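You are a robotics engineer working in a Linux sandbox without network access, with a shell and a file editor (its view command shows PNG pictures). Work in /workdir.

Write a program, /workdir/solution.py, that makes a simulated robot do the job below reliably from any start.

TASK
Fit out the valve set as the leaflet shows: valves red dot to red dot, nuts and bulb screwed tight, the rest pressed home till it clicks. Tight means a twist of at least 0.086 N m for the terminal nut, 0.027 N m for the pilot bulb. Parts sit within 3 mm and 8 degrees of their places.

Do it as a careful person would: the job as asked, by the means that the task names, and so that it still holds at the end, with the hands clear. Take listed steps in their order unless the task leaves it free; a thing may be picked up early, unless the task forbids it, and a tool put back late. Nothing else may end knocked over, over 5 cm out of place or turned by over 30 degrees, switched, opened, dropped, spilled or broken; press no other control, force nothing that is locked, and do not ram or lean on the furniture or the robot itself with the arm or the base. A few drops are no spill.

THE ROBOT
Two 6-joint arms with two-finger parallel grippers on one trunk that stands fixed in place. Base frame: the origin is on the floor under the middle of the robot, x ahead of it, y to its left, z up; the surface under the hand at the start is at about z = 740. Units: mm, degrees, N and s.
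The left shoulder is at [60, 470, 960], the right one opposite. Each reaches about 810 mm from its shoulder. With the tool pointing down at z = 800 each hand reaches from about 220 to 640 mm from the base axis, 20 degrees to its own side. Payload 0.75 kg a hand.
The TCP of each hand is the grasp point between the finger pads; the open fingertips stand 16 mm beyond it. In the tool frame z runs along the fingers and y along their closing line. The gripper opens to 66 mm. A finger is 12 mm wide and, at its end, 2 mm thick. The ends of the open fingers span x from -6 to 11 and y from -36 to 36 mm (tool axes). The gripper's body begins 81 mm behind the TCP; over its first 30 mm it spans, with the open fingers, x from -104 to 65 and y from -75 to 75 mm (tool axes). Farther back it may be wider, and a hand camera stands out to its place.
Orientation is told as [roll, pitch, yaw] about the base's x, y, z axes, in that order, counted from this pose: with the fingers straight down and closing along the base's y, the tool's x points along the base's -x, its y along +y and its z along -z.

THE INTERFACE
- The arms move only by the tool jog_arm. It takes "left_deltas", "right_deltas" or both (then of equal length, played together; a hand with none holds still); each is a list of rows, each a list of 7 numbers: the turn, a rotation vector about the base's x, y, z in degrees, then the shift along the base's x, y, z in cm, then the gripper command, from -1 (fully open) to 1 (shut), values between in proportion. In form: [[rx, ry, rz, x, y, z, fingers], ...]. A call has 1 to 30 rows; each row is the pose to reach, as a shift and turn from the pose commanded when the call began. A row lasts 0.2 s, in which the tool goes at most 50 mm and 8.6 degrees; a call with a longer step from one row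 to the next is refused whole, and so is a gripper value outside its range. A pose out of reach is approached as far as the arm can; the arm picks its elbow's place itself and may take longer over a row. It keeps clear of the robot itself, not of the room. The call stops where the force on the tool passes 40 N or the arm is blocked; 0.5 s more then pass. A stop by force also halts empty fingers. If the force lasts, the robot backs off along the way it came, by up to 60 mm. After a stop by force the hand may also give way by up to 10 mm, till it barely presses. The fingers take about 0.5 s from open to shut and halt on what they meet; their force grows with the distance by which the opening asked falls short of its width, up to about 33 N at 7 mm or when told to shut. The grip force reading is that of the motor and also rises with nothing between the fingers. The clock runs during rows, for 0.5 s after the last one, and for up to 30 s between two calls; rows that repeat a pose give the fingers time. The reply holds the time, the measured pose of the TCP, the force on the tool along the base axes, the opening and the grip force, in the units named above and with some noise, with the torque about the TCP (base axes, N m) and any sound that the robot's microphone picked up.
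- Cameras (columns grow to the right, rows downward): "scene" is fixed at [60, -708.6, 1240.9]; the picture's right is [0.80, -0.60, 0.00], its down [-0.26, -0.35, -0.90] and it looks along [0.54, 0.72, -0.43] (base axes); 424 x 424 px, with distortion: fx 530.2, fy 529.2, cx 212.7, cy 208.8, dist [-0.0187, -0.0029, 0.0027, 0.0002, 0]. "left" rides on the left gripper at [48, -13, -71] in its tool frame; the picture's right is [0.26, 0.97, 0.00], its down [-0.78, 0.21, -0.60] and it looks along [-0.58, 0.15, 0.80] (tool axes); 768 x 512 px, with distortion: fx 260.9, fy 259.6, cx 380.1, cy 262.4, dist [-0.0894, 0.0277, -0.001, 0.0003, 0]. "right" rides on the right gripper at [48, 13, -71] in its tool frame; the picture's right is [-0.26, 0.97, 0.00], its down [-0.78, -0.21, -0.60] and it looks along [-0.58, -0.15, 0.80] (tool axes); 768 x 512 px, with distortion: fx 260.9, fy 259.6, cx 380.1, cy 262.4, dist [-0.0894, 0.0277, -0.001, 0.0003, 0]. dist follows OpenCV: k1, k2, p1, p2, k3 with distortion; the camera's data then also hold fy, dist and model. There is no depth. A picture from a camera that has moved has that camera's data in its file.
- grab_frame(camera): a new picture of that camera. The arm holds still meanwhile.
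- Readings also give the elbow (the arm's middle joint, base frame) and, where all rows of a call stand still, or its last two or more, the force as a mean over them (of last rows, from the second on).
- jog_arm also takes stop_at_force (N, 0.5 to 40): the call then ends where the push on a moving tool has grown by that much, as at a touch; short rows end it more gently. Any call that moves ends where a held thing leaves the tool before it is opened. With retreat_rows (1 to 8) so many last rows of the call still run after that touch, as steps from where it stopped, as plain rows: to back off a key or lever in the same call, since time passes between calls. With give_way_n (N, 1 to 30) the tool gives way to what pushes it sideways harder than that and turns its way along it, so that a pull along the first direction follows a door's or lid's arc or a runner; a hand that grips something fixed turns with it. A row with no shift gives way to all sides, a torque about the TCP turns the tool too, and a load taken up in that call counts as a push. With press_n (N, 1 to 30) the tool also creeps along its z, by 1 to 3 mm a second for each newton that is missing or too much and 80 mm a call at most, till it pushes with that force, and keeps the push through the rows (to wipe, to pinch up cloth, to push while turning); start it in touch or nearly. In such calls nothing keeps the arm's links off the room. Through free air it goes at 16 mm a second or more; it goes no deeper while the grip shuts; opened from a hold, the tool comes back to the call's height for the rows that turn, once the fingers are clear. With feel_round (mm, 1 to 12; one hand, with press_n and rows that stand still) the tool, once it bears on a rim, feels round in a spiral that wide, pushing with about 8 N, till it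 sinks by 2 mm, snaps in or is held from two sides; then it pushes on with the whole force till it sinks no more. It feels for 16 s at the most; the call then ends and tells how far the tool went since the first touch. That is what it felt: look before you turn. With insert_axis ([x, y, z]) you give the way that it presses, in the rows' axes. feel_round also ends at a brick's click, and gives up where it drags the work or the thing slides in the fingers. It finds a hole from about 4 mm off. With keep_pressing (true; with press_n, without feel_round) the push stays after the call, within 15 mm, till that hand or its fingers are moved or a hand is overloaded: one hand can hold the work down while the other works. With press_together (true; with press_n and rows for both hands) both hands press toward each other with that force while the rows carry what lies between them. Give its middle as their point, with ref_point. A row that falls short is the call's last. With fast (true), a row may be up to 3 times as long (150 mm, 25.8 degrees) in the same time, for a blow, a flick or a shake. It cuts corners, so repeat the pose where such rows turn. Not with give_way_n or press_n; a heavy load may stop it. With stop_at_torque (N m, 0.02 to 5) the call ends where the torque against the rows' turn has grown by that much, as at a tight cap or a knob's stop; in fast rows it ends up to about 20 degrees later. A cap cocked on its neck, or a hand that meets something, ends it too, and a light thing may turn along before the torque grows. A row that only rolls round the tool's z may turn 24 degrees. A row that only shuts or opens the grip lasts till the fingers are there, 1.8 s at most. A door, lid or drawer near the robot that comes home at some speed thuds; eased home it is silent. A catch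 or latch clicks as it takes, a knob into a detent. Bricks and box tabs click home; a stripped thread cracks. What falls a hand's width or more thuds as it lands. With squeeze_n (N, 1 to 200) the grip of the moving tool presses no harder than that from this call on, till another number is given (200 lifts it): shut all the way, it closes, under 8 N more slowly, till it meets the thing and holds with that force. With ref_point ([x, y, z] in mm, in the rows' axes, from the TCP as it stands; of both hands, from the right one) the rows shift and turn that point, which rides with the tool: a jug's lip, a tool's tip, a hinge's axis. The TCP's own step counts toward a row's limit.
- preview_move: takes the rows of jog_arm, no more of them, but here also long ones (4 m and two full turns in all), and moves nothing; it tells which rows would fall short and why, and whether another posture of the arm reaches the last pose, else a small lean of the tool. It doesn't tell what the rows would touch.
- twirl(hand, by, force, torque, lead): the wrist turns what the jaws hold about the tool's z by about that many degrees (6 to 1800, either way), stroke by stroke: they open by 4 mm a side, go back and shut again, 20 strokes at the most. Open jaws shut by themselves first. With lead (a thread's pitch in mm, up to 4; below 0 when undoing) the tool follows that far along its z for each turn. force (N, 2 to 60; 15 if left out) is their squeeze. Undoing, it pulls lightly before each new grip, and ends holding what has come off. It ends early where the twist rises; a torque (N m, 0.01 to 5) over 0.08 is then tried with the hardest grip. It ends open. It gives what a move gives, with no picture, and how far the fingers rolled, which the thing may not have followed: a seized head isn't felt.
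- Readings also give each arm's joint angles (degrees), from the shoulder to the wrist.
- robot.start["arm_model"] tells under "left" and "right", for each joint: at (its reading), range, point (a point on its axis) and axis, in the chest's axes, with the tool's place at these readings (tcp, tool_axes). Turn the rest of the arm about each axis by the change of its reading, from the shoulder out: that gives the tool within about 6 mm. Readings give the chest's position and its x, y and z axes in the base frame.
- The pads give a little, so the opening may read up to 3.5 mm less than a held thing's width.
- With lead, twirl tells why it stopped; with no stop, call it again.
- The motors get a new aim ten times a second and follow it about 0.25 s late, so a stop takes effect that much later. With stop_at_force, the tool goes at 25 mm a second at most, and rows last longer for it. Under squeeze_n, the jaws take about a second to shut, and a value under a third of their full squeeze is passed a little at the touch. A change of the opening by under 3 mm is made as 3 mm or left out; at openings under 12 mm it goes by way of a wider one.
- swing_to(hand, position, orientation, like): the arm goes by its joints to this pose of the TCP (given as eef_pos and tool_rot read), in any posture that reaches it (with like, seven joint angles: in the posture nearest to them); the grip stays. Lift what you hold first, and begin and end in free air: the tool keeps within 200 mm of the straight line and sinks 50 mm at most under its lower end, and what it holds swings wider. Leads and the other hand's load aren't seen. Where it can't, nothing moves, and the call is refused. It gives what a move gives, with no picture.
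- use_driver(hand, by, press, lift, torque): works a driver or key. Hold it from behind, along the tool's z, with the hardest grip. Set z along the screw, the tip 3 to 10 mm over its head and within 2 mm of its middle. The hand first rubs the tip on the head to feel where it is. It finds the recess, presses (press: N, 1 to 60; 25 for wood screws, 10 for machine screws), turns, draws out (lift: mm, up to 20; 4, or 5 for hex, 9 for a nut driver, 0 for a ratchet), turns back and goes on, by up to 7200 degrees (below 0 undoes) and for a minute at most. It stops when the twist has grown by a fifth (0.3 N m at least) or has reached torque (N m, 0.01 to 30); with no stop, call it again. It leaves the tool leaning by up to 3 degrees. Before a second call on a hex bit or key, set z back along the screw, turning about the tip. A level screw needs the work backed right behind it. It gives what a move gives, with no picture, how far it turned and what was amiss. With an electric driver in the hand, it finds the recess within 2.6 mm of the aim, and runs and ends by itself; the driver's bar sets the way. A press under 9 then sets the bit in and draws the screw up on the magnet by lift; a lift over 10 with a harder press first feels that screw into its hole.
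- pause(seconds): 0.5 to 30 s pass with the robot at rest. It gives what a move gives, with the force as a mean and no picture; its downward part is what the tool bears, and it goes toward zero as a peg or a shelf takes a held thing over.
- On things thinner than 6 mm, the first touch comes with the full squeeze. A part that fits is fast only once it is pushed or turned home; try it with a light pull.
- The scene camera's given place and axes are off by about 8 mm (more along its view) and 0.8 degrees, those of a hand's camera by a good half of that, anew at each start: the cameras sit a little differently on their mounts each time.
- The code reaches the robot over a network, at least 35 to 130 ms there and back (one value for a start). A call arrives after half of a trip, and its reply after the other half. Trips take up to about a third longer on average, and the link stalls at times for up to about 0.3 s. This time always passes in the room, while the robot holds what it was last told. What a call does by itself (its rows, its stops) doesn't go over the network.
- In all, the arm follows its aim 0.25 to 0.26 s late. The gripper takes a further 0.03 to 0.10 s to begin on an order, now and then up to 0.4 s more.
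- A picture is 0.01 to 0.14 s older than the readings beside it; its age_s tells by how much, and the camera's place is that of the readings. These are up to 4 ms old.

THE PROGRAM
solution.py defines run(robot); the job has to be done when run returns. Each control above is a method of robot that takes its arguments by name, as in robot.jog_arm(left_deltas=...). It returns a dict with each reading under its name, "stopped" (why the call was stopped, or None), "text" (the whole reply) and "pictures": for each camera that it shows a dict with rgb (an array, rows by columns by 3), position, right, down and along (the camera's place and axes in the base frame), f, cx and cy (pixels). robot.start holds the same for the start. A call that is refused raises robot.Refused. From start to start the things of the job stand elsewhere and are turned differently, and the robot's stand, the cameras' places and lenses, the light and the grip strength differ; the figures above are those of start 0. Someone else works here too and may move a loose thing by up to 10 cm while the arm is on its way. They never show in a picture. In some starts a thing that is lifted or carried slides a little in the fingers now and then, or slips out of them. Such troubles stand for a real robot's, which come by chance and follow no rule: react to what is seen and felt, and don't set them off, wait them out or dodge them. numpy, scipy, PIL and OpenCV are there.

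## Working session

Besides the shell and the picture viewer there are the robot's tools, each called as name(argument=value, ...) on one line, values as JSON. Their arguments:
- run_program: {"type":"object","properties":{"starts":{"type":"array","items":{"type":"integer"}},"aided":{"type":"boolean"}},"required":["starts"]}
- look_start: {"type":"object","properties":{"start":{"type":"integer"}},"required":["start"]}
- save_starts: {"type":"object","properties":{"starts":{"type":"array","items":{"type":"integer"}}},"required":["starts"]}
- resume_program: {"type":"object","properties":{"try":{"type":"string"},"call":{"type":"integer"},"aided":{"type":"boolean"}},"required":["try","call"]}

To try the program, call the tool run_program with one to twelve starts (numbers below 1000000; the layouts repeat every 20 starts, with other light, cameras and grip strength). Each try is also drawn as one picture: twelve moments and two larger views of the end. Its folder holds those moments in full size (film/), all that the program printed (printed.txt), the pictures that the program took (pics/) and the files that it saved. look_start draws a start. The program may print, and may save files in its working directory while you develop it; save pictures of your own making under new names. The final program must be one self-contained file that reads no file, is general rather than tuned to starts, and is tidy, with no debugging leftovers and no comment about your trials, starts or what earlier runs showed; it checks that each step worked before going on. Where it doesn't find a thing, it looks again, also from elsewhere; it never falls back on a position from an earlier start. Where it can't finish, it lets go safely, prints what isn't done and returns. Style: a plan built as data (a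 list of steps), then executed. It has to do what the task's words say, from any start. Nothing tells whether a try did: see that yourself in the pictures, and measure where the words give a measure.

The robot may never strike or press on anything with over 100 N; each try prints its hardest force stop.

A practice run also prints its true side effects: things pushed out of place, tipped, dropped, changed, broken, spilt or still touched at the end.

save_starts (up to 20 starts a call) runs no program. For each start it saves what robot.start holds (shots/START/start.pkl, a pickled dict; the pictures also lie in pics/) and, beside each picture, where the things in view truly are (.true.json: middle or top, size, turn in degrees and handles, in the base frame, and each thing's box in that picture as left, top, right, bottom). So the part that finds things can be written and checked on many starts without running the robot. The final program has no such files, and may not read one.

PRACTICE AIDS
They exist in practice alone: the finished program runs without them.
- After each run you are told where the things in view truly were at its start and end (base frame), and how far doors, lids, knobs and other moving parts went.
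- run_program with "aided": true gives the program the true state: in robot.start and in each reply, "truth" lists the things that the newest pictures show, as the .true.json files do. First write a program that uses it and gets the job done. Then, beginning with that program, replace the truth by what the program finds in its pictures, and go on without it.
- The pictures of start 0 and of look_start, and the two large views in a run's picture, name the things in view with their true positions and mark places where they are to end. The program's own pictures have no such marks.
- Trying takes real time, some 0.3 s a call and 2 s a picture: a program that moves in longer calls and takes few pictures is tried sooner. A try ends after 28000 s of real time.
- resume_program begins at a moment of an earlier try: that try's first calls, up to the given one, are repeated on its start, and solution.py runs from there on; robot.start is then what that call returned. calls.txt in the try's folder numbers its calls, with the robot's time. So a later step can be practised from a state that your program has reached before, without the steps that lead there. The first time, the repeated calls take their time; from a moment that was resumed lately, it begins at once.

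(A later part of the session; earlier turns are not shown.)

```bash
cd /workdir && sed -n 560,1100p solution.py
```

```text
            shape.disc((x + dx, 62.3 + dy), 4.03, sockets, NICKEL)
        shape.disc((x, 42.5), 2.9, sockets, RED)
    for x in (-120, -74, -28, 78):
        shape.box(around(x, 8.15), around(2, 17.15), (PANEL, sockets), BLACK, rounded=2, gap=3)
        for y in around(2, 9):
            shape.disc((x, y), 4.03, sockets, NICKEL)
    for x in around(26, 16.5):
        shape.box(around(x, 3), around(2, 6.56), (PANEL, PANEL + 3.7), BRASS)
        for y in around(2, 7.93):
            shape.box(around(x, 3), around(y, 1.37), (PANEL, PANEL + 10), BRASS)
    shape.lathe((124, 2), [(11.1, PANEL), (11.1, PANEL + 2.6)], CHINA)
    shape.lathe((124, 2), [(8.45, PANEL + 2.6), (8.45, PANEL + 12.7)], BRASS)
    for place, top in (((-115, -58), 21.5), ((-57, -58), 21.5), ((-4, -60), 13.75), ((34, -60), 13.75)):
        shape.lathe(place, [(8.05, PANEL), (8.05, PANEL + 1.9)], NICKEL, [1])
        shape.lathe(place, [(2.9, PANEL + 1.9), (2.9, PANEL + top - 2), (2.06, PANEL + top)], BRASS, [0, 2])
    for place in ((80, -60), (126, -60)):
        shape.lathe(place, [(8, PANEL), (8, PANEL + 11.6)], BRASS)
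        shape.lathe(place, [(2.48, PANEL + 11.6), (2.48, PANEL + 21.8), (1.6, PANEL + 22.8)], BRASS, [2])
    return shape.done()


def board_shape():
    shape = Shape().box((-59.7, 59.9), (-121.9, 126.8), (0, 8), BEECH, gap=4)
    shape.lathe((34, -19), [(11.05, 8), (11.05, 17.4)], BEECH, [1])
    for side in (-1, 1):
        shape.box(around(32.1 + side * 7.5, 4.45), around(31, 23), (8, 21.3), BEECH, gap=4)
        shape.box(around(-25.9, 20), around(30.9 + side * 7.75, 1.95), (8, 10.6), BEECH, gap=4, foot=False)
        for y in around(-19, 9):
            shape.box(around(-26 + side * 14, 4.75), around(y, 2.9), (8, 15.6), BEECH, gap=4, foot=False)
    return shape.done()


def rack_shape():
    shape = Shape().box((-63.1, 57.1), (-125.1, 125.1), (0, 8), BEECH, gap=6)
    for x in ((-63.1, -38.9), (-27.2, 14), (35.7, 57.1)):
        shape.box(x, (-125.1, 125.1), (8, 18.8), BEECH, gap=4, foot=False)
    return shape.done()


def resistor_shape():
    shape, frame = Shape(), pose((0, 0, 6), ry(90))
    shape.lathe(frame, [(6.08, -13.9), (6.08, 13.9)], ORANGE, [])
    for ends in ((-21.1, -13.9), (13.9, 21.1)):
        shape.lathe(frame, [(5.95, z) for z in ends], NICKEL)
    return shape.done()


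def bulb_shape():
    dome = [(8 * np.cos(a * RAD), 25.5 + 6 * np.sin(a * RAD)) for a in (0, 22, 45, 68, 85)]
    shape = Shape().lathe((0, 0), [(3.9, 0), (5.1, 1.3), (5.1, 12.5)], BRASS, [])
    return shape.lathe((0, 0), [(4.9, 12.5), (8, 16.1)] + dome, OPAL, []).done()


def strap_shape():
    shape, across = Shape(), (-6.05, 6.05)
    shape.box((-10.2, 10.2), across, (7.7, 9.1), COPPER, foot=False)
    for side in (-1, 1):
        shape.lathe((23 * side, 0), [(8.05, 0.8), (8.05, 1.6)], COPPER, [1], outline=False)
        shape.disc((23 * side, 0), 2.78, 1.6, (90, 65, 45, 0.3))
        shape.box(around(15.2 * side, 5), across, (0.8, 1.6), COPPER, foot=False)
        slope = ((10.2, 1.6), (8.7, 0.8), (10.2, 9.1), (8.7, 7.7))
        riser = shape.hull([(side * x, y, z) for x, z in slope for y in across], COPPER)
        for y in across:
            shape.line((10.2 * side, y, 1.6), (10.2 * side, y, 9.1), riser)
    return shape.done()


def nut_shape():
    return Shape().lathe((0, 0), [(9.35, 0), (9.35, 11.25)], BRASS).disc((0, 0), 2.68, 11.25, HOLE).done()


def knob_shape():
    return Shape().lathe((0, 0), [(10.4, 0), (10.4, 13.85), (8.05, 17.2)], IVORY).done()


def wheel_shape():
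    profile = [(24.25, 0), (24.25, 0.5), (14, 4.5), (14.1, 4.5), (14.15, 16.1), (12.45, 19.5)]
    return Shape().lathe((0, 0), profile, BLACK, [1, 5]).done()


def condenser_shape():
    shape = Shape().box((-8, 8), (-17, 17), (12.8, 44.9), IVORY, rounded=2)
    shape.box((-8.1, 8.1), (-17.1, 17.1), (33.3, 36.45), BLACK, rounded=2)
    for y in (-9, 9):
        shape.lathe((0, y), [(2, 0), (2, 12.8)], NICKEL, [0])
    return shape.done()


def coil_shape(colour):
    shape, frame = Shape(), pose((0, 0, 52), ry(90))
    shape.lathe(frame, [(25, -6.9), (25, 6.9)], colour)
    shape.lathe(frame, [(13.2, -7), (13.2, 7)], BAKELITE, outline=False)
    shape.box((-7, 7), (-15.6, 15.6), (12.2, 29.1), BAKELITE)
    for y in (-9, 9):
        shape.lathe((0, y), [(2, 0), (2, 12.2)], NICKEL, [0])
    return shape.done()


def valve_shape(colour):
    shape = Shape().lathe((0, 0), [(14.5, 12), (14.5, 36.5)], MIRROR)
    shape.lathe((0, 0), [(14.4, 36.5), (14.85, 43.6), (18.85, 56.15), (20.05, 69.2), (15.35, 79.4), (10.8, 83.4)],
                colour, [])
    shape.lathe((0, 0), [(2, 83.4), (1, 87)], colour, [], outline=False)
    shape.disc(pose((0, -10.47, 83.5), rx(23.5)), 2.77, 0.3, RED).disc(pose((0, -14.5, 23.1), rx(90)), 2.74, 0.1, RED)
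    for place in VALVE_PINS:
        shape.lathe(place, [(1.8, 0), (1.8, 12)], NICKEL, [0])
    return shape.done()


def finger_corners(side, width):
    """In the tool's frame: the corners of a finger's inner face, and those of its back."""
    inner = [(x, side * (width / 2 + 0.1 * (16.2 - z)), z)
             for x, z in ((7.93, 16.45), (-1.98, 16.55), (-29.44, -59), (18.64, -59), (18.64, -38))]
    back = [(x, side * (width / 2 + y), z)
            for x, y, z in ((7.93, 1.8, 16.45), (-1.98, 1.8, 16.55), (-29.44, 25, -59), (19.72, 25, -59),
                            (19.72, 28.7, -44))]
    return np.array(inner), np.array(back)


def jaws_shape(width):
    shape = Shape()
    for side in (-1, 1):
        inner, back = finger_corners(side, width)
        finger = shape.hull(np.r_[inner, back], CHARCOAL)
        for a, b, part, gap, trim in ((inner[1], inner[2], 0.85, 1, 1.5), (back[0], back[4], 0.85, 1, 1.5),
                                      (inner[0], inner[1], 1, 1, 1), (inner[0], inner[4], 0.8, 2, 1)):
            shape.line(a, a + part * (b - a), finger, gap, trim)
        shape.lathe(pose((16.26, side * width / 2, -49.04), rx(-90 * side)), [(10.49, 7.5), (10.49, 26.19)],
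                    CHARCOAL, [1], gap=0.7, outline=False)
        shape.hull([(x, side * (width / 2 + y), z) for x in (-17, 21) for y in (8, 26) for z in (-59, -75)], CHARCOAL)
    return shape.done()


# ----------------------------------------------------------------------------------------
# The arms, as their readings tell them
# ----------------------------------------------------------------------------------------
DOWN = np.diag([-1.0, 1.0, -1.0])
UPPER_ARM, FOREARM, HAND = np.array([59.55, 0, 300]), 300.0, 199.75
CAMERA = np.array([48.1, -12.7, -70.8])                      # on the left gripper, in the tool's frame
JOINT_RANGE = np.array([[-165, -100, 10, -165, -100, -160], [165, 69.5, 172, 165, 120, 162]])
STIFFNESS = np.array([75, 260, 260, 75, 80, 11]) * RAD       # N m for a degree between aim and joint


class Trouble(Exception):
    """A step did not go as it should."""


class BadGrip(Trouble):
    """The part cannot be fitted the way it is held."""


SETBACKS = (Trouble, ValueError, cv2.error)                  # also a fit that breaks down on a poor picture


def rolled_near(q, near, limit):
    """A straight wrist lets the forearm's roll stand in for the hand's: keeps it within limit of that in near."""
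    excess = q[3] - np.clip(q[3], near[3] - limit, near[3] + limit)
    return q + np.array([0, 0, 0, -excess, 0, excess]) * (abs(q[4]) < 8)


class Arm:
    def __init__(self, robot, side, sounds):
        self.robot, self.side, self.sounds = robot, side, sounds
        self.sign = 1 if side == 'left' else -1
        self.shoulder = np.array([60.0, 470.0 * self.sign, 960.0])
        self.senses = np.array([-1, 1, 1, -1, 1, -1]) if side == 'left' else np.ones(6)
        self.read(robot.start)
        seen = inverse(self.told) @ Picture(robot.start['pictures'][side]).told
        self.mount = self.told_mount = pose(CAMERA * [1, self.sign, 1], seen[:3, :3])
        self.aim, self.offsets = self.joints, []
        self.fingers, self.held = 1 - self.width / 33, None

    def chain(self, q):
        """The tool's pose at these joint angles, with each joint's axis and a point on it."""
        upper = rz(q[0]) @ ry(q[1])
        fore = upper @ ry(q[2])
        rolled = fore @ rz(q[3])
        axes = rolled @ ry(q[4]) @ rz(q[5])
        elbow = self.shoulder + upper @ UPPER_ARM
        wrist = elbow + fore[:, 2] * FOREARM
        return (pose(wrist + axes[:, 2] * HAND, axes),
                np.array([UP, upper[:, 1], upper[:, 1], fore[:, 2], rolled[:, 1], axes[:, 2]]),
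                np.array([self.shoulder, self.shoulder, elbow, wrist, wrist, wrist]))

    def forward(self, q):
        return self.chain(q)[0]

    def jacobian(self, q, point):
        """The shift of a point on the tool and the tool's turn (base axes) for a degree of each joint."""
        _, axes, pivots = self.chain(q)
        return np.c_[np.cross(axes, point - pivots) * RAD, axes].T

    def stretch(self, tool):
        return norm(tool[:3, 3] - HAND * tool[:3, 2] - self.shoulder)

    def solve(self, tool, near):
        """The joint angles for a pose, elbow up, with the wrist posture that is nearer to near."""
        wrist = tool[:3, 3] - HAND * tool[:3, 2] - self.shoulder
        upper, length = norm(UPPER_ARM), norm(wrist)
        crank = np.arctan2(UPPER_ARM[0], UPPER_ARM[2]) / RAD
        cosines = [(upper ** 2 + length ** 2 - FOREARM ** 2) / (2 * upper * length),
                   (length ** 2 - upper ** 2 - FOREARM ** 2) / (2 * upper * FOREARM)]
        lift, bend = np.arccos(np.clip(cosines, -1, 1)) / RAD
        q = np.array([heading(wrist), angle_between(wrist, UP) - lift - crank, bend + crank, 0, 0, 0])
        rest = (rz(q[0]) @ ry(q[1] + q[2])).T @ tool[:3, :3]
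        q[3:] = heading(rest[:, 2]), angle_between(rest[:, 2], UP), heading((-rest[2, 0], rest[2, 1]))
        both = wrap(np.array([q, q * [1, 1, 1, 1, -1, 1] + [0, 0, 0, 180, 0, 180]]))
        return both[abs(both - near).sum(1).argmin()]

    def read(self, reply):
        get = lambda name: np.array(reply[f'{self.side}_{name}'], float)
        self.joints = get('joint angles')[[0, 1, 3, 4, 5, 6]] * self.senses
        self.width, self.force = float(get('grip_width')), get('ft_force')
        self.torque = get('wrist_torque')
        self.settle_reading(pose(get('eef_pos'),
                                 Rotation.from_euler('xyz', get('tool_rot'), degrees=True).as_matrix() @ DOWN))

    def settle_reading(self, told):
        """Brings the rounded joint angles into line with the told pose."""
        own = self.forward(self.joints)
        slope = self.jacobian(self.joints, own[:3, 3])
        miss = np.r_[told[:3, 3] - own[:3, 3], turn_of(told[:3, :3] @ own[:3, :3].T)]
        self.joints = self.joints + np.linalg.solve(slope.T @ slope + 0.5 * np.eye(6), slope.T @ miss)
        self.told = self.forward(self.joints)

    def listen(self, reply):
        self.sounds += [line for line in reply.get('text', '').lower().splitlines() if line.startswith('heard')]
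        return reply

    def take_picture(self):
        """A picture tells the arm's pose more finely than a reply does, but with a steady offset."""
        picture = Picture(self.listen(self.robot.grab_frame(camera=self.side))['pictures'][self.side])
        tool = picture.told @ inverse(self.told_mount)
        self.offsets.append((self.told - tool)[:3, 3])
        self.settle_reading(shifted(tool, np.median(self.offsets, axis=0)))
        return picture

    def order(self, control, aim, **arguments):
        """Gives an order that ends at aim and takes in the reply; returns why the arm stopped, if it did."""
        try:
            reply = self.listen(control(**arguments))
        except self.robot.Refused as refusal:
            raise Trouble(f'the {self.side} arm refused a move: {refusal}') from refusal
        self.read(reply)
        self.aim = self.joints - self.lag(self.joints, 0) if reply['stopped'] else rolled_near(aim, self.joints, 4)
        if self.held and self.width < 0.55 * self.held.kind.width:
            part, self.held = self.held, None
            raise Trouble(f'the {part.name} has left the fingers')
        return reply['stopped']

    def send(self, aims, **options):
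        """Plays one row for each set of joint aims; returns why the arm stopped, if it did."""
        for first in range(0, len(aims), 30):
            start, rows = self.forward(self.aim), []
            for aim in aims[first:first + 30]:
                tool = self.forward(aim)
                rows.append([*turn_of(tool[:3, :3] @ start[:3, :3].T).tolist(),
                             *((tool - start)[:3, 3] / 10).tolist(), float(self.fingers)])
            stopped = self.order(self.robot.jog_arm, aim, **{self.side + '_deltas': rows}, **options)
            if stopped:
                return stopped

    def swing(self, q):
        """Goes by the joints, which also makes the aim known exactly; where that is refused, goes by rows."""
        aim = q - self.lag(q, np.sign(q - self.joints) * (abs(q - self.joints) > 2))
        tool = self.forward(aim)
        angles = Rotation.from_matrix(tool[:3, :3] @ DOWN).as_euler('xyz', degrees=True)
        try:
            return self.order(self.robot.swing_to, aim, hand=self.side, position=tool[:3, 3].tolist(),
                              orientation=angles.tolist(), like=np.insert(aim * self.senses, 2, 0).tolist())
        except Trouble as trouble:
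            if not trouble.__cause__:
                raise
        return self.trace(np.linspace(self.joints, q, 2 + int(abs(q - self.joints).max() / 4))[1:])

    def lag(self, q, way):
        """Where the joints come to rest, counted from their aim, after moving that way (-1, 0 or 1)."""
        tool = self.forward(q)
        lever = norm((carry(tool, (0, 0, -100)) - self.shoulder)[:2]) / 500
        sag = np.array([0, 1.22 * lever, 0.57, 0, 0.03, 0])
        return sag - way * np.array([0.27, 0.32 + 0.45 * lever, 0.33, 0.08, 0.08, 0.22])

    def trace(self, path, push=0.0, rest=2):
        """Moves the joints themselves along a path, aiming beyond it by what they will trail; may push down."""
        ends = [self.lag(self.joints, way) for way in (1, -1)]
        way = np.clip((ends[1] + ends[0] - 2 * (self.joints - self.aim)) / (ends[1] - ends[0]), -1, 1)
        before, aims = self.joints, []
        for q in path:
            share = np.clip((q - before) / 0.15, -1, 1)
            way = way + abs(share) * (np.sign(share) - way)
            before = np.where(abs(share) == 1, q, before)
            aims.append(q - self.lag(q, way) + self.yielding(q, (0, 0, 0), -push * UP))
        return self.send(self.spaced(aims) + aims[-1:] * rest)

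    def spaced(self, aims):
        """The same way in steps that are short enough for a row."""
        result, ahead = [self.aim], list(aims)[::-1]
        while ahead:
            step = twist_between(self.forward(result[-1]), self.forward(ahead[-1]))
            if norm(step[:3]) < 42 and norm(step[3:]) < 7.8:
                result.append(ahead.pop())
            else:
                ahead.append((result[-1] + ahead[-1]) / 2)
        return result[1:]

    def yielding(self, q, point, force):
        """How far beyond q the joints are to aim for that point of the tool to exert this force."""
        return force @ self.jacobian(q, carry(self.forward(q), point))[:3] / RAD / 1000 / STIFFNESS

    def bear_down(self, q, point, force):
        aim = q - self.lag(q, np.array([0, 1, 0, 0, 0, 0])) + self.yielding(q, point, force)
        return self.send(self.spaced([(self.aim + aim) / 2, aim, aim]))

    def relax(self):
        """Aims the joints at where they are, so that the hand stays put when it lets go."""
        aim = self.joints - self.lag(self.joints, 0)
        return self.send(self.spaced([(self.aim + aim) / 2, aim]))

    def twist_about(self, point):
        """The torque on the tool about the upright through a point, in N m."""
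        return self.torque[2] + np.cross(self.told[:3, 3] - point, self.force)[2] / 1000

    def open(self, width, **options):
        self.fingers = float(np.clip(1 - width / 33, -1, 1))
        return self.send([self.aim], **options)


# ----------------------------------------------------------------------------------------
# Where things truly are. One Kalman filter holds the arms' reading errors and the places
# of the case, the board and the rack; each part rides on one of these or on a hand.
# ----------------------------------------------------------------------------------------
ARM_DOUBT = np.r_[0.5, 0.5, 0.5, 1.5, 1.5, 3.5, [3.0] * 3, [1.0] * 3, [0.3] * 3, [0.3] * 3, [0.12] * 3]
LOCAL = slice(15, 21)


@dataclass(eq=False)
class Thing:
    name: str
    shape: Shape
    parent: object = None
    at: np.ndarray = field(default_factory=pose)
    kind: object = None
    home: bool = False                  # clicked in or screwed tight
    stuck: bool = False                 # in its socket, but it would not go home
    lost: bool = False                  # not where it is thought to be
    searches: int = 0
    mirages: list = field(default_factory=list)     # places where it seemed to be, but was not


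def sweep(picture, camera, shape, at, radius, yaws, pitch=1.4, keep=6):
    """Slides and turns a shape over the table in a view from straight above; the likeliest (merit, pose) pairs."""
    middle, size = at[:3, 3], norm(shape.solids[:, :3].max(0) - shape.solids[:, :3].min(0)) / 2 + 40
    count = 2 * int((radius + size + 30) / pitch)
    view = pose(camera[:3, 3], np.diag([1.0, -1.0, -1.0]))
    focus = (camera[2, 3] - middle[2]) / pitch
    centre = count / 2 - carry(inverse(view), middle)[:2] / pitch
    rays = np.dstack([(np.indices((count, count)).T - centre) / focus, np.ones((count, count))]).astype('f4')
    pixels = picture.project(rays @ (view[:3, :3].T @ camera[:3, :3]).astype('f4'))
    top = Picture(dict(rgb=picture.sample(pixels).astype('u1'), f=focus, cx=centre[0], cy=centre[1],
                       position=view[:3, 3], right=view[:3, 0], down=view[:3, 1], along=view[:3, 2]))
    maps = top.edge_maps() * picture.shows(pixels, 8)[::2, ::2]
    steps = np.arange(-radius, radius + 1, 2.2 * pitch, dtype='f4')
    found = []
    for yaw in yaws:
        turned = pose(middle, rz(yaw) @ at[:3, :3])
        outline = Outline(top, shape, inverse(view) @ turned, [], -UP, spacing=5.0)
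        use = np.arange(0, outline.count, outline.count // 200 + 1)
        scale = focus / 2 / carry(outline.at, outline.points[use])[:, 2:]
        x, y = (np.clip(outline.pixels[use, k, None] / 2 + 0.25 + sign * scale * steps, 0, count // 2 - 1).astype(int)
                for k, sign in ((0, 1), (1, -1)))
        plane = np.round(np.arctan2(*outline.normal[use].T[::-1]) / np.pi * 8).astype(int) % 8
        merit = np.zeros((len(steps), len(steps)), 'f4')
        for k, weight in enumerate(outline.weight[use] / outline.weight[use].sum()):
            merit += weight * maps[plane[k]][y[k]][:, x[k]]
        peaks = np.argwhere(merit == cv2.dilate(merit, np.ones((5, 5), 'u1')))
        for row, column in peaks[np.argsort(-merit[tuple(peaks.T)])[:keep]]:
            found.append((merit[row, column], shifted(turned, (steps[column], steps[row], 0))))
    return sorted(found, key=lambda pair: -pair[0])[:keep]


class World:
    def __init__(self, robot, stands, parts):
        self.stands, self.parts, self.sounds = stands, parts, []
        self.arms = {side: Arm(robot, side, self.sounds) for side in ('left', 'right')}
        self.slots, self.last_look, doubts = {}, {}, []
        for owner in [*self.arms.values(), *stands.values()]:
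            doubt = ARM_DOUBT if isinstance(owner, Arm) else [100, 100, 0.5, 30]
            self.slots[owner] = np.arange(len(doubts), len(doubts) + len(doubt))
            doubts += list(doubt)
        self.state, self.variance = np.zeros(len(doubts)), np.diag(np.square(doubts))
        self.mount_fits = {arm: [] for arm in self.arms.values()}

    def clicked(self):
        return any('snap' in sound or 'click' in sound for sound in self.sounds)

    def tool(self, arm, q=None, state=None):
        """The tool's true pose at the joint readings q."""
        errors = (self.state if state is None else state)[self.slots[arm]]
        q = arm.joints if q is None else q
        return twisted(shifted(arm.forward(q + errors[:6]), errors[6:9]), errors[9:15] + errors[LOCAL])

    def joints(self, arm, tool, near=None):
        """The joint readings at which the tool truly has this pose."""
        errors = self.state[self.slots[arm]]
        plain = shifted(tool, -errors[6:9]) @ inverse(twisted(pose(), errors[9:15] + errors[LOCAL]))
        return arm.solve(plain, arm.joints if near is None else near) - errors[:6]

    def camera(self, arm, state=None):
        return self.tool(arm, state=state) @ arm.mount

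    def pose(self, thing, state=None):
        if isinstance(thing, Arm):
            return self.tool(thing, state=state)
        if thing in self.slots:
            x, y, z, yaw = (self.state if state is None else state)[self.slots[thing]]
            return pose(thing.at[:3, 3] + (x, y, z), rz(yaw) @ thing.at[:3, :3])
        return thing.at if thing.parent is None else self.pose(thing.parent, state) @ thing.at

    def attach(self, part, parent, at=None):
        """Lets a part, at that pose in the base frame, ride on another parent."""
        at = self.pose(part) if at is None else at
        part.parent, part.at = parent, at if parent is None else inverse(self.pose(parent)) @ at

    def laden(self, stand, without=None):
        riders = [(part.shape, part.at) for part in self.parts.values() if part.parent is stand and part is not without]
        return Shape.joined([(stand.shape, pose())] + riders)

    def others(self, arm, *left_out):
        """All that may hide or lie behind something, in the frame of the arm's camera."""
        into = inverse(self.camera(arm))
        things = [*self.stands.values(), *self.parts.values()]
        return [(jaws_shape(round(arm.width, 1)), inverse(arm.mount))] + [
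            (thing.shape, into @ self.pose(thing)) for thing in things
            if thing not in left_out and thing.parent not in left_out]

    def look(self, arm):
        """A new picture; the part of the arm's error that goes with its posture fades as it moves."""
        picture, local = arm.take_picture(), self.slots[arm][LOCAL]
        kept = 0.93 * np.exp(-norm(arm.joints - self.last_look.get(arm, arm.joints)) / 30)
        self.state[local] *= kept
        self.variance[local] *= kept
        self.variance[:, local] *= kept
        self.variance[local, local] += (1 - kept ** 2) * ARM_DOUBT[LOCAL] ** 2
        self.last_look[arm] = arm.joints
        return picture

    def calibrate(self, arm, picture):
        """Finds from the fingers' edges how the camera sits on its mount; tells whether it is sure."""
        prior, jaws, up = inverse(arm.told_mount), jaws_shape(round(arm.width, 1)), picture.told[2, :3]
        spread = adjoint(arm.told_mount) @ np.diag([3.5, 3.5, 6, 0.4, 0.4, 0.4])
        fits = self.mount_fits[arm]
        sure = any(fit.support > 0.7 for fit in fits)
        start = inverse(arm.mount) if sure else locate(picture, jaws, prior, spread, [], up, 2500, len(fits)).at
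        fit = refine(picture, jaws, start, prior, spread, [], up)
        fits.append(replace(fit, outline=None))
        best = max(fits, key=lambda f: f.support)
        use = [f for f in fits if f.support > best.support - 0.15 and norm(twist_between(best.at, f.at)) < 2]
        weights = [f.information + np.linalg.inv(spread @ spread.T) for f in use]
        pull = sum(weight @ twist_between(best.at, f.at) for weight, f in zip(weights, use))
        arm.mount = inverse(twisted(best.at, np.linalg.solve(sum(weights), pull)))
        return best.support > 0.7

    def _expect(self, arm, stand, state):
        """The stand's pose in the camera, and how its twist depends on the state."""
        seen = lambda s: inverse(self.camera(arm, s)) @ self.pose(stand, s)
        at, slope = seen(state), np.zeros((6, len(state)))
        for k in np.r_[self.slots[arm], self.slots[stand]]:
            slope[:, k] = twist_between(at, seen(state + 0.01 * (np.arange(len(state)) == k))) * 100
        return at, slope

    def _learn(self, arm, stand, fit):
        state, noise = self.state, fit.noise()
        for _ in range(3):
            at, slope = self._expect(arm, stand, state)
            gain = self.variance @ slope.T @ np.linalg.inv(slope @ self.variance @ slope.T + noise)
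            step = self.state + gain @ (twist_between(at, fit.at) + slope @ (state - self.state)) - state
            state = state + step
            if abs(step).max() < 0.5:
                break
        self.state, self.variance = state, self.variance - gain @ slope @ self.variance
        self.variance = (self.variance + self.variance.T) / 2

    def track(self, arm, picture, stand, without=None):
        """Fits a stand near where it is thought to be and learns from it; False if it is in view but not there."""
        at, slope = self._expect(arm, stand, self.state)
        shape, others = self.laden(stand, without), self.others(arm, stand)
        if without is not None and without.parent is stand:
            others.append((without.shape, at @ without.at))
        slots, best, variances = self.slots[stand], None, []
        for creep in (0.12, 0.6, 4.0):
            variances.append(self.variance.copy())
            variances[-1][slots, slots] += (creep * np.array([1, 1, 0, 0.35])) ** 2
        for variance in variances[::2]:
            spread = np.linalg.cholesky(2 * slope @ variance @ slope.T + np.diag([0.5] * 3 + [0.25] * 3) ** 2)
            fit = locate(picture, shape, at, spread, others, self.camera(arm)[2, :3])
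            if fit.count < 60:
                return True
            if best is None or fit.support > best.support + 0.06:
                best = fit
            if best.support > 0.46:
                break
        if best.support < 0.28:
            return False
        miss = twist_between(at, best.at)
        for self.variance in variances:
            if miss @ np.linalg.solve(slope @ self.variance @ slope.T + best.noise(), miss) < 25:
                break
        self._learn(arm, stand, best)
        return True

    def find(self, arm, picture, stand, radius, yaws):
        """Searches a picture widely for a stand, forgetting where it was; tells whether it was found."""
        camera, shape = self.camera(arm), self.laden(stand)
        others, fits = self.others(arm, *self.stands.values()), []
        for _, at in sweep(picture, camera, shape, self.pose(stand), radius, yaws):
            at = inverse(camera) @ at
            spread = np.diag([3.5, 3.5, 0, 1.8, 1.8, 2.2])
            spread[:3, 2] = 9 * unit(inverse(at)[:3, 3])
            fit = locate(picture, shape, at, spread, others, camera[2, :3])
            fits.append(refine(picture, shape, fit.at, fit.at, spread, others, camera[2, :3]))
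            if fits[-1].support > 0.55:
                break
        fit = max(fits, key=lambda f: f.support * (f.count >= 80))
        if fit.support < 0.4 or fit.count < 80:
            return False
        at, slots = camera @ fit.at, self.slots[stand]
        stand.at = pose((*at[:2, 3], TABLE), rz(heading(at[:, 0])))
        slots = slots[[0, 1, 3]]
        self.state[slots], self.variance[slots], self.variance[:, slots] = 0, 0, 0
        self.variance[slots, slots] = 50 ** 2
        self._learn(arm, stand, fit)
        return True


# ----------------------------------------------------------------------------------------
# Choosing grasps and ways. Most sockets lie beyond the reach of an upright tool, so the
# hand takes each part at the lean that it will need when it sets the part down.
# ----------------------------------------------------------------------------------------
STRAIGHT_WRIST = np.array([0, 0, 0, 0, 70, 0])
PAD, TIP = 3.0, 16.5                    # tool x of the pads' middle, tool z of the fingertips
```

```bash
cd /workdir && sed -n 1100,1635p solution.py
```

```text
PAD, TIP = 3.0, 16.5                    # tool x of the pads' middle, tool z of the fingertips
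ANY_TURN = tuple(range(0, 360, 15))


@dataclass(eq=False)
class Kind:
    """How a sort of part is held and fitted; heights count from the part's underside."""
    width: float                        # between the jaws
    tips: float                         # height of the fingertips
    bite: float                         # from the fingertips up to the gripped point
    top: float                          # height of its top
    entry: float                        # height over its seat at which it first meets the case
    caught: float                       # height over its seat below which it is surely on or in its socket
    turns: tuple = ANY_TURN             # turns that leave the part looking the same
    closing: tuple = (0,)               # the jaws' closing line, as turns from the part's y
    room: float = 14.0                  # how much wider than the part the jaws open
    rolls: bool = False                 # whether it is round about the closing line
    stands: bool = True                 # whether it can be stood on the table
    sunk: float = 0.0                   # how deep it sits in its store
    squeeze: float = 200.0              # N; this much is no limit
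    strokes: tuple = (0,)               # degrees by which it may be screwed on with one grip, the best first
    turning: float = 0.0                # degrees within which it should come down its thread
    twist: float = 0.0                  # N m at which it is tight
    last_squeeze: float = 200.0         # N, for tightening it
    misjudged: float = 2.2              # by how much its size in a picture may mislead about its distance
    rests: tuple = ((0, 0, 0),)         # how it may come to lie, as rotation vectors
    dot: tuple = ()                     # the place of its red dot

    @property
    def opening(self):
        return self.width + self.room


@dataclass
class Grasp:
    cost: float
    arm: Arm
    pick: np.ndarray                    # the tool's pose in the frame of the part as it lies
    place: np.ndarray                   # the tool's pose in the frame of the seat
    stroke: float = 0.0


def hold(kind, heading_, lean):
    """The tool's pose in a part's frame; a positive lean lowers the camera's side."""
    height = kind.top / 2 if kind.rolls else kind.tips + kind.bite * np.cos(lean * RAD) + 5 * abs(np.sin(lean * RAD))
    return pose((0, 0, height), rz(heading_) @ ry(-lean) @ DOWN) @ pose((-PAD, 0, kind.bite - TIP))


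@functools.lru_cache(maxsize=32)
def hand_points(sign, width):
    """Points all over the gripper, in the tool's frame."""
    points, along = [], np.linspace(0, 1, 16)[:, None] ** 1.4
    for side in (-1, 1):
        inner, back = finger_corners(side, width)
        ridges = np.array([a + along * (b - a) for a, b in (inner[[0, 4]], inner[[1, 2]], back[[1, 2]], back[[0, 4]])])
        points += [*ridges, *(ridges + np.roll(ridges, 1, 0)) / 2]
        points.append(list(itertools.product((16, 27), side * (width / 2 + np.array([8, 17, 27])), (-41, -50, -60))))
    for x, y, z in (((-30, -15, 0, 14, 28), np.linspace(-75, 75, 11), (-74, -100)),
                    ((44, 55, 66), -13 * sign + np.array([-11, 0, 11]), (-68, -80, -94)),
                    ((-104, -80, -55), (-26, 0, 26), (-92, -118, -145)),
                    ((-35, 0, 35), (-35, 0, 35), (-125, -150, -175, -200))):
        points.append(list(itertools.product(x, y, z)))
    return np.concatenate(points)


class Planner:
    def __init__(self, world):
        self.world = world

    def obstacles(self, *left_out):
        things = [*self.world.stands.values(), *self.world.parts.values()]
        return Shape.joined([(thing.shape, self.world.pose(thing)) for thing in things
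                             if thing not in left_out and not isinstance(thing.parent, Arm)], edges=False)

    @staticmethod
    def clearance(obstacles, points):
        return min([points[:, 2].min() - TABLE] + [obstacles.distance(points[k:k + 150], 12.0)
                                                   for k in range(0, len(points), 150)])

    def strain(self, arm, tool):
        """How awkward a pose is for an arm; infinite where it cannot work there."""
        if arm.stretch(tool) > 610:
            return np.inf
        q = self.world.joints(arm, tool, STRAIGHT_WRIST)
        stretch = arm.stretch(arm.forward(q))
        if stretch > 594 or abs(q[4]) < 9 or (q < JOINT_RANGE[0]).any() or (q > JOINT_RANGE[1] - 2).any():
            return np.inf
        return norm((max(0, stretch - 556) / 15, max(0, 30 - abs(q[4])) / 11, q[3] / 110, q[5] / 130)) ** 2

    def crowding(self, arm, tool, width, obstacles, rises=(0, 14, 32)):
        points = carry(tool, hand_points(arm.sign, round(width)))
        gap = min(self.clearance(obstacles, points + rise * UP) for rise in rises)
        return np.inf if gap < 1.0 else (max(0, 6 - gap) / 2.2) ** 2

    def best_hold(self, arm, kind, at, holds, obstacles, bound, stroke=0.0):
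        """The least (cost, hold) below bound among some holds on a part at this pose, where a stroke begins."""
        best, turned = (bound, None), [at @ pose(axes=rz(a)) for a in sorted({stroke / 2, 0, -stroke / 2})]
        strains = [max(self.strain(arm, a @ h) for a in turned) + extra for extra, h in holds]
        for k in np.argsort(strains):
            if strains[k] >= best[0]:
                break
            cost = strains[k] + max(self.crowding(arm, a @ holds[k][1], kind.opening, obstacles) for a in turned)
            if cost < best[0]:
                best = (cost, pose(axes=rz(stroke / 2)) @ holds[k][1])
        return best

    def grasp(self, part, source, seat, bound=60.0, kind=None):
        """The easiest way for one hand to bring a part from source to seat, or None."""
        kind, obstacles, best = kind or part.kind, self.obstacles(part), Grasp(bound, None, None, None)
        price = lambda lean: (lean / 22) ** 2 + (0.6 if lean < 0 else 0)
        families = sorted(((price(lean) + 2 * k, stroke, [(0, hold(kind, closing + yaw, lean)) for yaw in kind.turns])
                           for lean in range(-64, 65, 4) for closing in kind.closing
                           for k, stroke in enumerate(kind.strokes)), key=lambda family: family[0])
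        if kind.rolls:
            families = [(0, 0, [(cost / 2, h) for cost, _, holds in families for _, h in holds])]
        for (cost, stroke, holds), arm in itertools.product(families, self.world.arms.values()):
            if cost >= best.cost:
                break
            if max(norm(at[:3, 3] - arm.shoulder) for at in (source, seat)) > 830:
                continue
            placing, place = self.best_hold(arm, kind, seat, holds, obstacles, best.cost - cost, stroke)
            if place is not None:
                end_for_end = lambda h: len(kind.turns) == 2 and h[:3, 1] @ place[:3, 1] < 0
                picks = [(extra + 3 * end_for_end(h), h) for extra, h in holds]
                picking, pick = self.best_hold(arm, kind, source, picks, obstacles, best.cost - cost - placing)
                if pick is not None:
                    best = Grasp(cost + placing + picking, arm, pick, place, stroke)
        return best if best.arm else None

    def fingertips_on(self, part, seat):
        """How a hand best stands on a seated part: (arm, opening, tool in the seat's frame, touching point)."""
        kind = replace(part.kind, width=0.4 * part.kind.width, room=0, tips=part.kind.top, bite=0, rolls=False)
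        grasp = self.grasp(part, seat, seat, kind=kind)
        if grasp is None:
            raise Trouble(f'the top of the {part.name} is out of reach')
        point = np.array([PAD + np.clip(-35 * grasp.place[2, 0], -4.9, 4.9), 0, TIP])
        return grasp.arm, kind.width, pose(kind.top * UP, grasp.place[:3, :3]) @ pose(-point), point

    def by_way_of_table(self, part, source, seat, bound=60.0):
        """A free spot on the table from which another grasp gets the part to its seat: (grasp, spot) or None."""
        obstacles, case = self.obstacles(part), self.world.pose(self.world.stands['case'])
        spots = [np.array([x, case[1, 3] + y, TABLE]) for y in (0, -50, 50) for x in (case[0, 3] - 175, 290)]
        ring = np.array([(55 * np.cos(a), 55 * np.sin(a), 10) for a in np.arange(24) * np.pi / 12] + [(0, 0, 10)])
        best = None
        for spot in [spot for spot in spots if obstacles.distance(spot + ring) > 5][:3]:
            for yaw in (0,) if part.kind.turns == ANY_TURN else (0, 45, -45):
                rest = pose(spot, rz(yaw) @ seat[:3, :3])
                onward = self.grasp(part, rest, seat, bound=bound)
                first = onward and self.grasp(part, source, rest, bound=bound - onward.cost)
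                if first:
                    bound, best = first.cost + onward.cost - 0.5, (first, rest)
            if best:
                return best

    def within_reach(self, arm, tool, pivot):
        """The pose, leant about a point of the tool toward the shoulder by as much as it takes to reach it."""
        point = carry(tool, pivot)
        for _ in range(8):
            if arm.stretch(arm.forward(self.world.joints(arm, tool))) < 598:
                return tool
            tool = pose(point, turn(unit(np.cross(arm.shoulder - point, tool[:3, 2])))) @ pose(-point) @ tool
        raise BadGrip('the place is out of reach with this grip')

    def raised(self, arm, tool, rise, near):
        """The joints for a pose lifted by rise, drawn in toward the shoulder if need be."""
        tool = shifted(tool, rise * UP)
        inward = unit((arm.shoulder - tool[:3, 3]) * [1, 1, 0])
        for _ in range(40):
            q = self.world.joints(arm, tool, near)
            if arm.stretch(arm.forward(q)) < 601:
                break
            tool = shifted(tool, 2 * inward)
        return q

    def way(self, arm, q):
        """How far to rise here, and how far above the goal to arrive, for a clear swing between."""
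        obstacles, here, there = self.obstacles(), self.world.tool(arm), self.world.tool(arm, q)
        points = hand_points(arm.sign, round(arm.width))[::2]
        if arm.held:
            points = np.r_[points, carry(arm.held.at, arm.held.shape.edges[::5, :3])]
        for level in min(here[2, 3], there[2, 3]) + np.arange(0, 281, 35):
            rises = [max(0, level - tool[2, 3]) for tool in (here, there)]
            a, b = self.raised(arm, here, rises[0], arm.joints), self.raised(arm, there, rises[1], q)
            steps = np.linspace(0, 1, 3 + int(abs(b - a).max() / 2.5))
            if all(self.clearance(obstacles, carry(self.world.tool(arm, a + (b - a) * s), points)) > 11 for s in steps):
                break
        return rises


# ----------------------------------------------------------------------------------------
# Moving and looking
# ----------------------------------------------------------------------------------------
FINGERTIPS = np.array([PAD, 0, TIP])
# How a held part may have moved: along and about the tool's axes, and straight down. Still, slid, or knocked.
HOLD_DOUBTS = ((0.7, 0.4, 0.6, 1, 3, 1, 0.3), (0.9, 0.4, 0.9, 1.2, 8, 1.2, 4), (2.5, 0.5, 2.5, 2, 20, 2, 6))
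DEPTH_DOUBT = 2.5                       # of a distance that is judged by a part's size in the picture


def leaning(place, heading_, lean):
    return pose(place, rz(heading_) @ ry(-lean) @ DOWN)


def above(at, height):
    return shifted(at, height * UP)


def level_spread(at, doubts):
    """Doubts along and about the base's axes, as twists of a thing at that pose."""
    return adjoint(pose(axes=at[:3, :3].T)) @ np.diag(doubts)


class Hands:
    def __init__(self, world):
        self.world, self.planner, self.case = world, Planner(world), world.stands['case']
        self.arm = world.arms['right']      # the arm at work
        self.depth_error = 0.0              # by how much the held part looks farther than it is

    def glide(self, arm, tool, step=14.0):
        """A straight move to a true pose."""
        start = self.world.tool(arm)
        twist, path = twist_between(start, tool), [arm.joints]
        count = int(max(norm(twist[:3]) / step, norm(twist[3:]) / 5)) + 1
        for k in range(1, count + 1):
            q = self.planner.raised(arm, twisted(start, twist * k / count), 0, path[-1])
            path.append(rolled_near(q, path[-1], 12))
        stopped = arm.trace(path[1:])
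        if stopped:
            raise Trouble(f'the {arm.side} arm was {stopped}')

    def rise(self, arm, height):
        self.glide(arm, above(self.world.tool(arm), height), step=20.0)

    def settle(self, arm, tool, point, tolerance=1.0):
        """Brings a point of the tool to where it is at that pose; returns by how much it is off."""
        for _ in range(2):
            self.glide(arm, tool)
            miss = carry(self.world.tool(arm), point) - carry(tool, point)
            if norm(miss[:2]) < tolerance and abs(miss[2]) < 2 * tolerance:
                break
        return miss

    def swivel(self, arm, axis, grip, angle, **options):
        """Turns the tool about the z of the pose axis; grip is its pose there at the angle 0."""
        path, start = [arm.joints], heading((inverse(axis) @ self.world.tool(arm) @ inverse(grip))[:, 0])
        for a in np.linspace(start, angle, int(abs(angle - start) / 7) + 2):
            path.append(self.world.joints(arm, axis @ pose(axes=rz(a)) @ grip, path[-1]))
        stopped = arm.trace(path[1:], **options)
        if stopped:
            raise Trouble(f'the {arm.side} arm was {stopped}')

    def travel(self, arm, tool):
        """Goes to a pose by a clear way."""
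        q = self.planner.raised(arm, tool, 0, STRAIGHT_WRIST)
        here, there = self.planner.way(arm, q)
        if here > 1:
            self.rise(arm, here)
        stopped = arm.swing(self.planner.raised(arm, tool, there, q))
        if stopped:
            raise Trouble(f'the {arm.side} arm was {stopped}')
        if there > 1:
            self.glide(arm, tool)

    def stand_by(self, arm):
        home = leaning((330, 330 * arm.sign, 990), 0, 0)
        if norm((self.world.tool(arm) - home)[:3, 3]) > 60:
            self.travel(arm, home)

    def use(self, arm):
        """Puts an arm to work, with the other one out of its way."""
        for other in self.world.arms.values():
            if other is not arm:
                self.stand_by(other)
        self.arm = arm

    def find_stand(self, arm, stand):
        """Searches for a stand from above, from several sides if need be."""
        middle = self.world.pose(stand)[:3, 3]
        for back, aside, height in ((110, 0, 1000), (150, 70, 1000), (90, -70, 1020), (170, 0, 950)):
            place = min(middle[0] - back, 440), middle[1] + aside + 50 * arm.sign * (stand is self.case), height
            self.travel(arm, leaning(place, 0, 8))
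            picture = self.world.look(arm)
            if not arm.held:
                self.world.calibrate(arm, picture)
            if self.world.find(arm, picture, stand, 130, np.arange(-42, 43, 3.5)):
                return
        raise Trouble(f'the {stand.name} was not found')

    def survey(self, first_looks, close_looks):
        """Finds the stands, and learns how the cameras sit and how the arms' readings err."""
        world = self.world
        for side, name in first_looks:
            self.arm = world.arms[side]
            self.find_stand(self.arm, world.stands[name])
        for rounds in range(3):
            sure = {}
            for side, names, place, heading_, lean in close_looks:
                arm = world.arms[side]
                self.use(arm)
                over = carry(world.pose(world.stands[names[0]]), place)
                self.travel(arm, leaning(over, heading_ + 20 * rounds, lean))
                picture = world.look(arm)
                sure[side] = world.calibrate(arm, picture)
                for name in names:
                    world.track(arm, picture, world.stands[name])
            if all(sure.values()):
                return

    def look(self, arm, stand, without=None):
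        """A new picture, in which the stand has to be where it was."""
        picture = self.world.look(arm)
        if not self.world.track(arm, picture, stand, without):
            self.find_stand(arm, stand)
            raise Trouble(f'the {stand.name} had to be found again')
        return picture

    def fit_part(self, arm, picture, part, at, spreads):
        """Fits a part round a pose, within ever wider spreads until it fits well; returns (support, pose)."""
        camera, best = self.world.camera(arm), None
        prior, others = inverse(camera) @ at, self.world.others(arm, part)
        for spread in spreads:
            fit = locate(picture, part.shape, prior, spread, others, camera[2, :3])
            if best is None or fit.support > best.support + 0.08:
                best = fit
            if best.support > 0.5:
                break
        return best.support, camera @ best.at

    def look_at_held(self, arm, stand):
        """Looks how the held part sits in the fingers, in which it may have slid or turned."""
        part, picture = arm.held, self.look(arm, stand)
        at, into = self.world.pose(part), adjoint(inverse(part.at) @ pose(FINGERTIPS - 2 * UP))
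        ray = unit(carry(at, part.kind.top / 2 * UP) - self.world.camera(arm)[:3, 3])
        down, deep = (np.r_[at[:3, :3].T @ way, 0, 0, 0] for way in (UP, ray))
        spreads = [np.c_[into @ np.diag(doubts[:6]), doubts[6] * down, DEPTH_DOUBT * deep] for doubts in HOLD_DOUBTS]
        expected = shifted(at, self.depth_error * ray)
        support, seen = self.fit_part(arm, picture, part, expected, spreads)
        if support < 0.18:
            raise BadGrip(f'the {part.name} is not seen well in the fingers')
        twist = twist_between(expected, seen)
        spread = min(spreads, key=lambda s: twist @ np.linalg.solve(s @ s.T, twist) + np.linalg.slogdet(s @ s.T)[1])
        self.depth_error += DEPTH_DOUBT * np.linalg.lstsq(spread, twist, rcond=None)[0][-1]
        self.depth_error = np.clip(self.depth_error, -part.kind.misjudged, part.kind.misjudged)
        self.world.attach(part, arm, shifted(seen, -self.depth_error * ray))


# ----------------------------------------------------------------------------------------
# Keeping track of the loose parts, which may be moved by someone or slip out of the fingers
# ----------------------------------------------------------------------------------------
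SIGHT_DOUBTS = ((1.5, 1.5, 0.3, 0.3, 0.3, 2), (6, 6, 0.5, 0.5, 0.5, 8), (4, 4, 3, 8, 8, 10))
LEVELS = TABLE + np.array([0, 8, 18.8, PANEL, PANEL + 13])      # heights of what a part can lie on
FAINT, CLEAR = 3.5, 9.5                 # merits of a match: worth a closer look, and sure
FIELD = np.array([[260, -400, TABLE], [690, 400, 900]])         # beyond this the hands might meet the room


def resting(shape, place, axes):
    """The pose of a shape with these axes whose middle is over that place and whose lowest point is at its height."""
    points = shape.edges[:, :3] @ axes.T
    return pose(place - np.r_[(points.min(0) + points.max(0))[:2] / 2, points[:, 2].min()], axes)


def body(part, at):
    """Points on and in a part that has this pose."""
    return carry(at, np.r_[part.shape.edges[::4, :3], part.shape.solids[:, :3]])


def can_rest(points, obstacles, give):
    """Whether a body is clear of other things, within give, and stands on the table or on one of them."""
    if obstacles.distance(points) < -give:
        return False
    if points[:, 2].min() < TABLE + 4:
        return obstacles.distance(np.array([[*points.mean(0)[:2], TABLE + 4]])) > -2
    return obstacles.distance(points - 4 * UP) < -0.5


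def likeness(picture, shape, fit, others, up):
    """By how much the colours within a fitted outline are better explained with the shape than without it."""
    low, high = fit.outline.pixels.min(0), fit.outline.pixels.max(0)
    pixels = low + (high - low) * (np.indices((16, 16)).reshape(2, -1).T + 0.5) / 16
    rays, seen, misses = picture.rays(pixels), np.log(picture.sample(pixels[None])[0] + 25), []
    for sight in (Sight(others), Sight([(shape, fit.at)] + others)):
        _, which, facing = sight.cast(rays)
        miss = seen - np.log(sight.colours(which, facing, up) + 25)
        misses.append(np.minimum(np.hypot(miss.mean(1) / 3, miss.std(1) * np.sqrt(3)), 0.45))
    own = (which >= 0) & (which < sight.first[1])
    steady = sight.solids[which[own], 7]
    return (misses[0] - misses[1])[own] @ steady / max(steady.sum(), 0.3 * own.sum(), 4)


class Seeker(Hands):
    def turn_to_dot(self, picture, part, at):
        """The pose, turned about its own z so that the part's red dot lies where the picture is reddest."""
        if not part.kind.dot:
            return at
        turned = [at @ pose(axes=rz(angle)) for angle in range(0, 360, 4)]
        into = inverse(self.world.camera(self.arm))
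        colours = picture.sample(picture.project(np.array([[carry(into @ t, part.kind.dot) for t in turned]])))[0]
        red = (colours[:, 0] - colours[:, 1:].max(1)) / (colours[:, 0] + 60)
        red = np.convolve(np.r_[red[-2:], red, red[:2]], np.ones(5) / 5, 'valid')
        return turned[red.argmax()] if red.max() > red[0] + 0.1 else at

    def sight(self, arm, part):
        """Looks exactly where a part that is to be picked up stands; returns the picture."""
        at = before = self.world.pose(part)
        picture = self.look(arm, part.parent or self.case, without=part)
        may_lean = part.searches or part.parent is self.case
        spreads = [level_spread(at, doubts) for doubts in SIGHT_DOUBTS[:3 if may_lean else 2]]
        support, at = self.fit_part(arm, picture, part, at, spreads)
        if support < 0.17:
            part.mirages.append(before[:3, 3])
            raise Trouble(f'the {part.name} is not where it was')
        if part.kind.dot:
            at = self.fit_part(arm, picture, part, self.turn_to_dot(picture, part, at), spreads[:1])[1]
        self.world.attach(part, part.parent, at)
        if norm((at - before)[:3, 3]) > 12 or abs(twist_between(before, at)[5]) > 15 and part.kind.turns != ANY_TURN:
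            raise Trouble(f'the {part.name} does not stand as it did')
        return picture

    def check_neighbours(self, arm, picture, part):
        """A part near by that has left its place may now be in the fingers' way."""
        world, camera = self.world, self.world.camera(arm)
        for other in world.parts.values():
            if other is part or other.lost or other.parent is self.case:
                continue
            if norm((world.pose(other) - world.pose(part))[:2, 3]) < 140:
                at, spread = inverse(camera) @ world.pose(other), level_spread(world.pose(other), SIGHT_DOUBTS[0])
                fit = refine(picture, other.shape, at, at, spread, world.others(arm, other), camera[2, :3])
                if fit.count >= 40 and fit.support < 0.15:
                    other.lost = True
                    raise Trouble(f'the {other.name} is not where it was')

    def look_over(self, part, spot, height, heading_=0):
        """Looks at a spot from about that high, between the open fingers of the hand that gets there best."""
        world, kind, obstacles = self.world, replace(part.kind, width=66, room=0), self.planner.obstacles()
        spot = pose(np.clip(spot, *FIELD))
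        views = [((lean / 20) ** 2 + ((yaw - heading_) / 40) ** 2 + more / 20,
                  leaning((0, 0, 0), yaw, lean) @ pose((15, 0, -(height + more) / np.cos(lean * RAD))))
                 for lean in range(0, 49, 12) for yaw in range(-100, 101, 25) for more in range(0, 91, 30)]
        best = {arm: self.planner.best_hold(arm, kind, spot, views, obstacles, 60) for arm in world.arms.values()}
        arm = min(best, key=lambda a: best[a][0] - (a is self.arm))
        if best[arm][1] is None:
            return None
        self.use(arm)
        self.travel(arm, spot @ best[arm][1])
        arm.open(66)
        picture = self.look(arm, self.case, without=part)
        for stand in world.stands.values():
            if stand is not self.case:
                world.track(arm, picture, stand, part)
        return picture

    def sweep_for(self, picture, part, spot):
        """Poses round a spot at which the picture has edges like the part's, standing or lying on something."""
        camera, obstacles = self.world.camera(self.arm), self.planner.obstacles(part)
        case, eye, found = inverse(self.world.pose(self.case)), camera[:3, 3], []
        for dx, dy, tilt in itertools.product((-90, 0, 90), (-90, 0, 90), part.kind.rests):
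            tile = spot[:2] + (dx, dy)
            beside_case = float(max(abs(carry(case, (*tile, 0))[:2]) - (150, 95)))
            is_round = len(part.kind.turns) > 2 or part.kind.dot
            yaws = range(0, 360 if any(tilt) else 1 if is_round else 360 // len(part.kind.turns), 12)
            for level in [TABLE + 5] * (beside_case > -45) + [TABLE + PANEL] * (beside_case < 45):
                at = resting(part.shape, np.r_[tile, level], turn(tilt))
                if picture.shows(picture.project(carry(inverse(camera), at[:3, 3])), -40):
                    found += sweep(picture, camera, part.shape, at, 48, yaws, 0.6, 3)
        for _, at in sorted(found, key=lambda pair: -pair[0])[:24]:
            points = body(part, at)
            centre, lowest = points.mean(0), points[:, 2].min()
            for level in LEVELS[abs(LEVELS - lowest) < 20]:
                shift = (eye - centre) * (level - lowest) / (eye - centre)[2]
                if can_rest(points + shift, obstacles, 2.5 + part.kind.sunk / 4):
                    yield shifted(at, shift)

    def matches(self, picture, part, poses, sockets):
        """How likely it is that the part is near each of these poses: (merit, pose) pairs, the best first."""
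        camera, others, found = self.world.camera(self.arm), self.world.others(self.arm, part), []
        obstacles = self.planner.obstacles(part)
        for at in poses:
            spread = level_spread(at, (3, 3, 1, 2, 2, 7))
            fit = locate(picture, part.shape, inverse(camera) @ at, spread, others, camera[2, :3])
            at = camera @ fit.at
            place, upright = at[:3, 3], at[2, 2] > 0.8
            astray = [norm(place - likely[:3, 3]) for likely in (self.world.pose(part), *sockets)]
            socketed = upright and min(astray[1:]) < 12
            if (fit.count >= 20 and fit.support > 0.22 and norm(place - np.clip(place, *FIELD)) < 45
                    and (socketed or can_rest(body(part, at), obstacles, 4.5))):
                odds = (1.2 if socketed else 1 if upright else 0.6) / (1 + (min(astray) / 250) ** 2)
                odds *= 0.6 ** sum(norm(place - mirage) < 8 for mirage in part.mirages)
                found.append((odds * (fit.score + 35 * likeness(picture, part.shape, fit, others, camera[2, :3])), at))
        found.sort(key=lambda pair: -pair[0])
        return [(merit, self.turn_to_dot(picture, part, at)) for merit, at in found if merit > FAINT]

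    def sightings(self, part, sockets):
        """Looks where the part was, at the sockets and all around, and closer at the best matches."""
        last, middle, checked = self.world.pose(part), part.kind.top / 2 * UP, []
        likely = [last, *sockets]
        spots = [at[:3, 3] for at in likely] + [last[:3, 3] + 130 * rz(angle)[:, 0] for angle in range(0, 360, 60)]
        for spot, heading_ in zip(sorted(spots, key=lambda s: norm(s - last[:3, 3])), itertools.cycle((0, 50, -50))):
            picture = self.look_over(part, spot + middle, 115, heading_)
            if picture is None:
                continue
            found = self.matches(picture, part, [*likely, *self.sweep_for(picture, part, spot)], sockets)
            places = ((merit, carry(at, middle)) for merit, at in found)
            fresh = ((merit, place) for merit, place in places if all(norm(place - p) > 8 for p in checked))
            for merit, place in itertools.islice(fresh, 2):
                checked.append(place)
                picture = self.look_over(part, place, 55 + middle[2])
                near = [at for _, at in found if norm(carry(at, middle) - place) < 20]
                for closer, at in self.matches(picture, part, near, sockets)[:1] if picture else ():
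                    yield np.sqrt(merit * closer), at

    def seek(self, part, sockets):
        """Takes the first clear sighting of a part, or else the best one; tells whether there was any."""
        world, merit, at = self.world, 0, None
        part.searches += 1
        for sighting in self.sightings(part, sockets):
            merit, at = max((merit, at), sighting, key=lambda pair: pair[0])
            if merit > CLEAR:
                break
        if merit:
            sunk = LEVELS[:2] - body(part, at)[:, 2].min()
            at = above(at, max([0, *sunk[sunk < 4]]))
            under = [s for s in world.stands.values() if s.shape.distance(body(part, inverse(world.pose(s)) @ at)) < 3]
            world.attach(part, under[0] if under else None, at)
            part.lost = False
        return not part.lost


# ----------------------------------------------------------------------------------------
# The actions that a step of the plan is made of. Each one checks its own result and does
# only what is still wanting, so that a step can be begun again after a trouble.
# ----------------------------------------------------------------------------------------
ATTEMPTS, TOUCHES = 10, 15
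GRIP_PUSHES, TOP_PUSHES = (10, 14, 18, 22, 26, 30), (12, 18, 24, 28, 32, 35, 37, 37, 39, 39, 42, 45)     # N


class Probing:
    """Where a hole may be, counted from where it is seen, after the touches that have missed it."""
```

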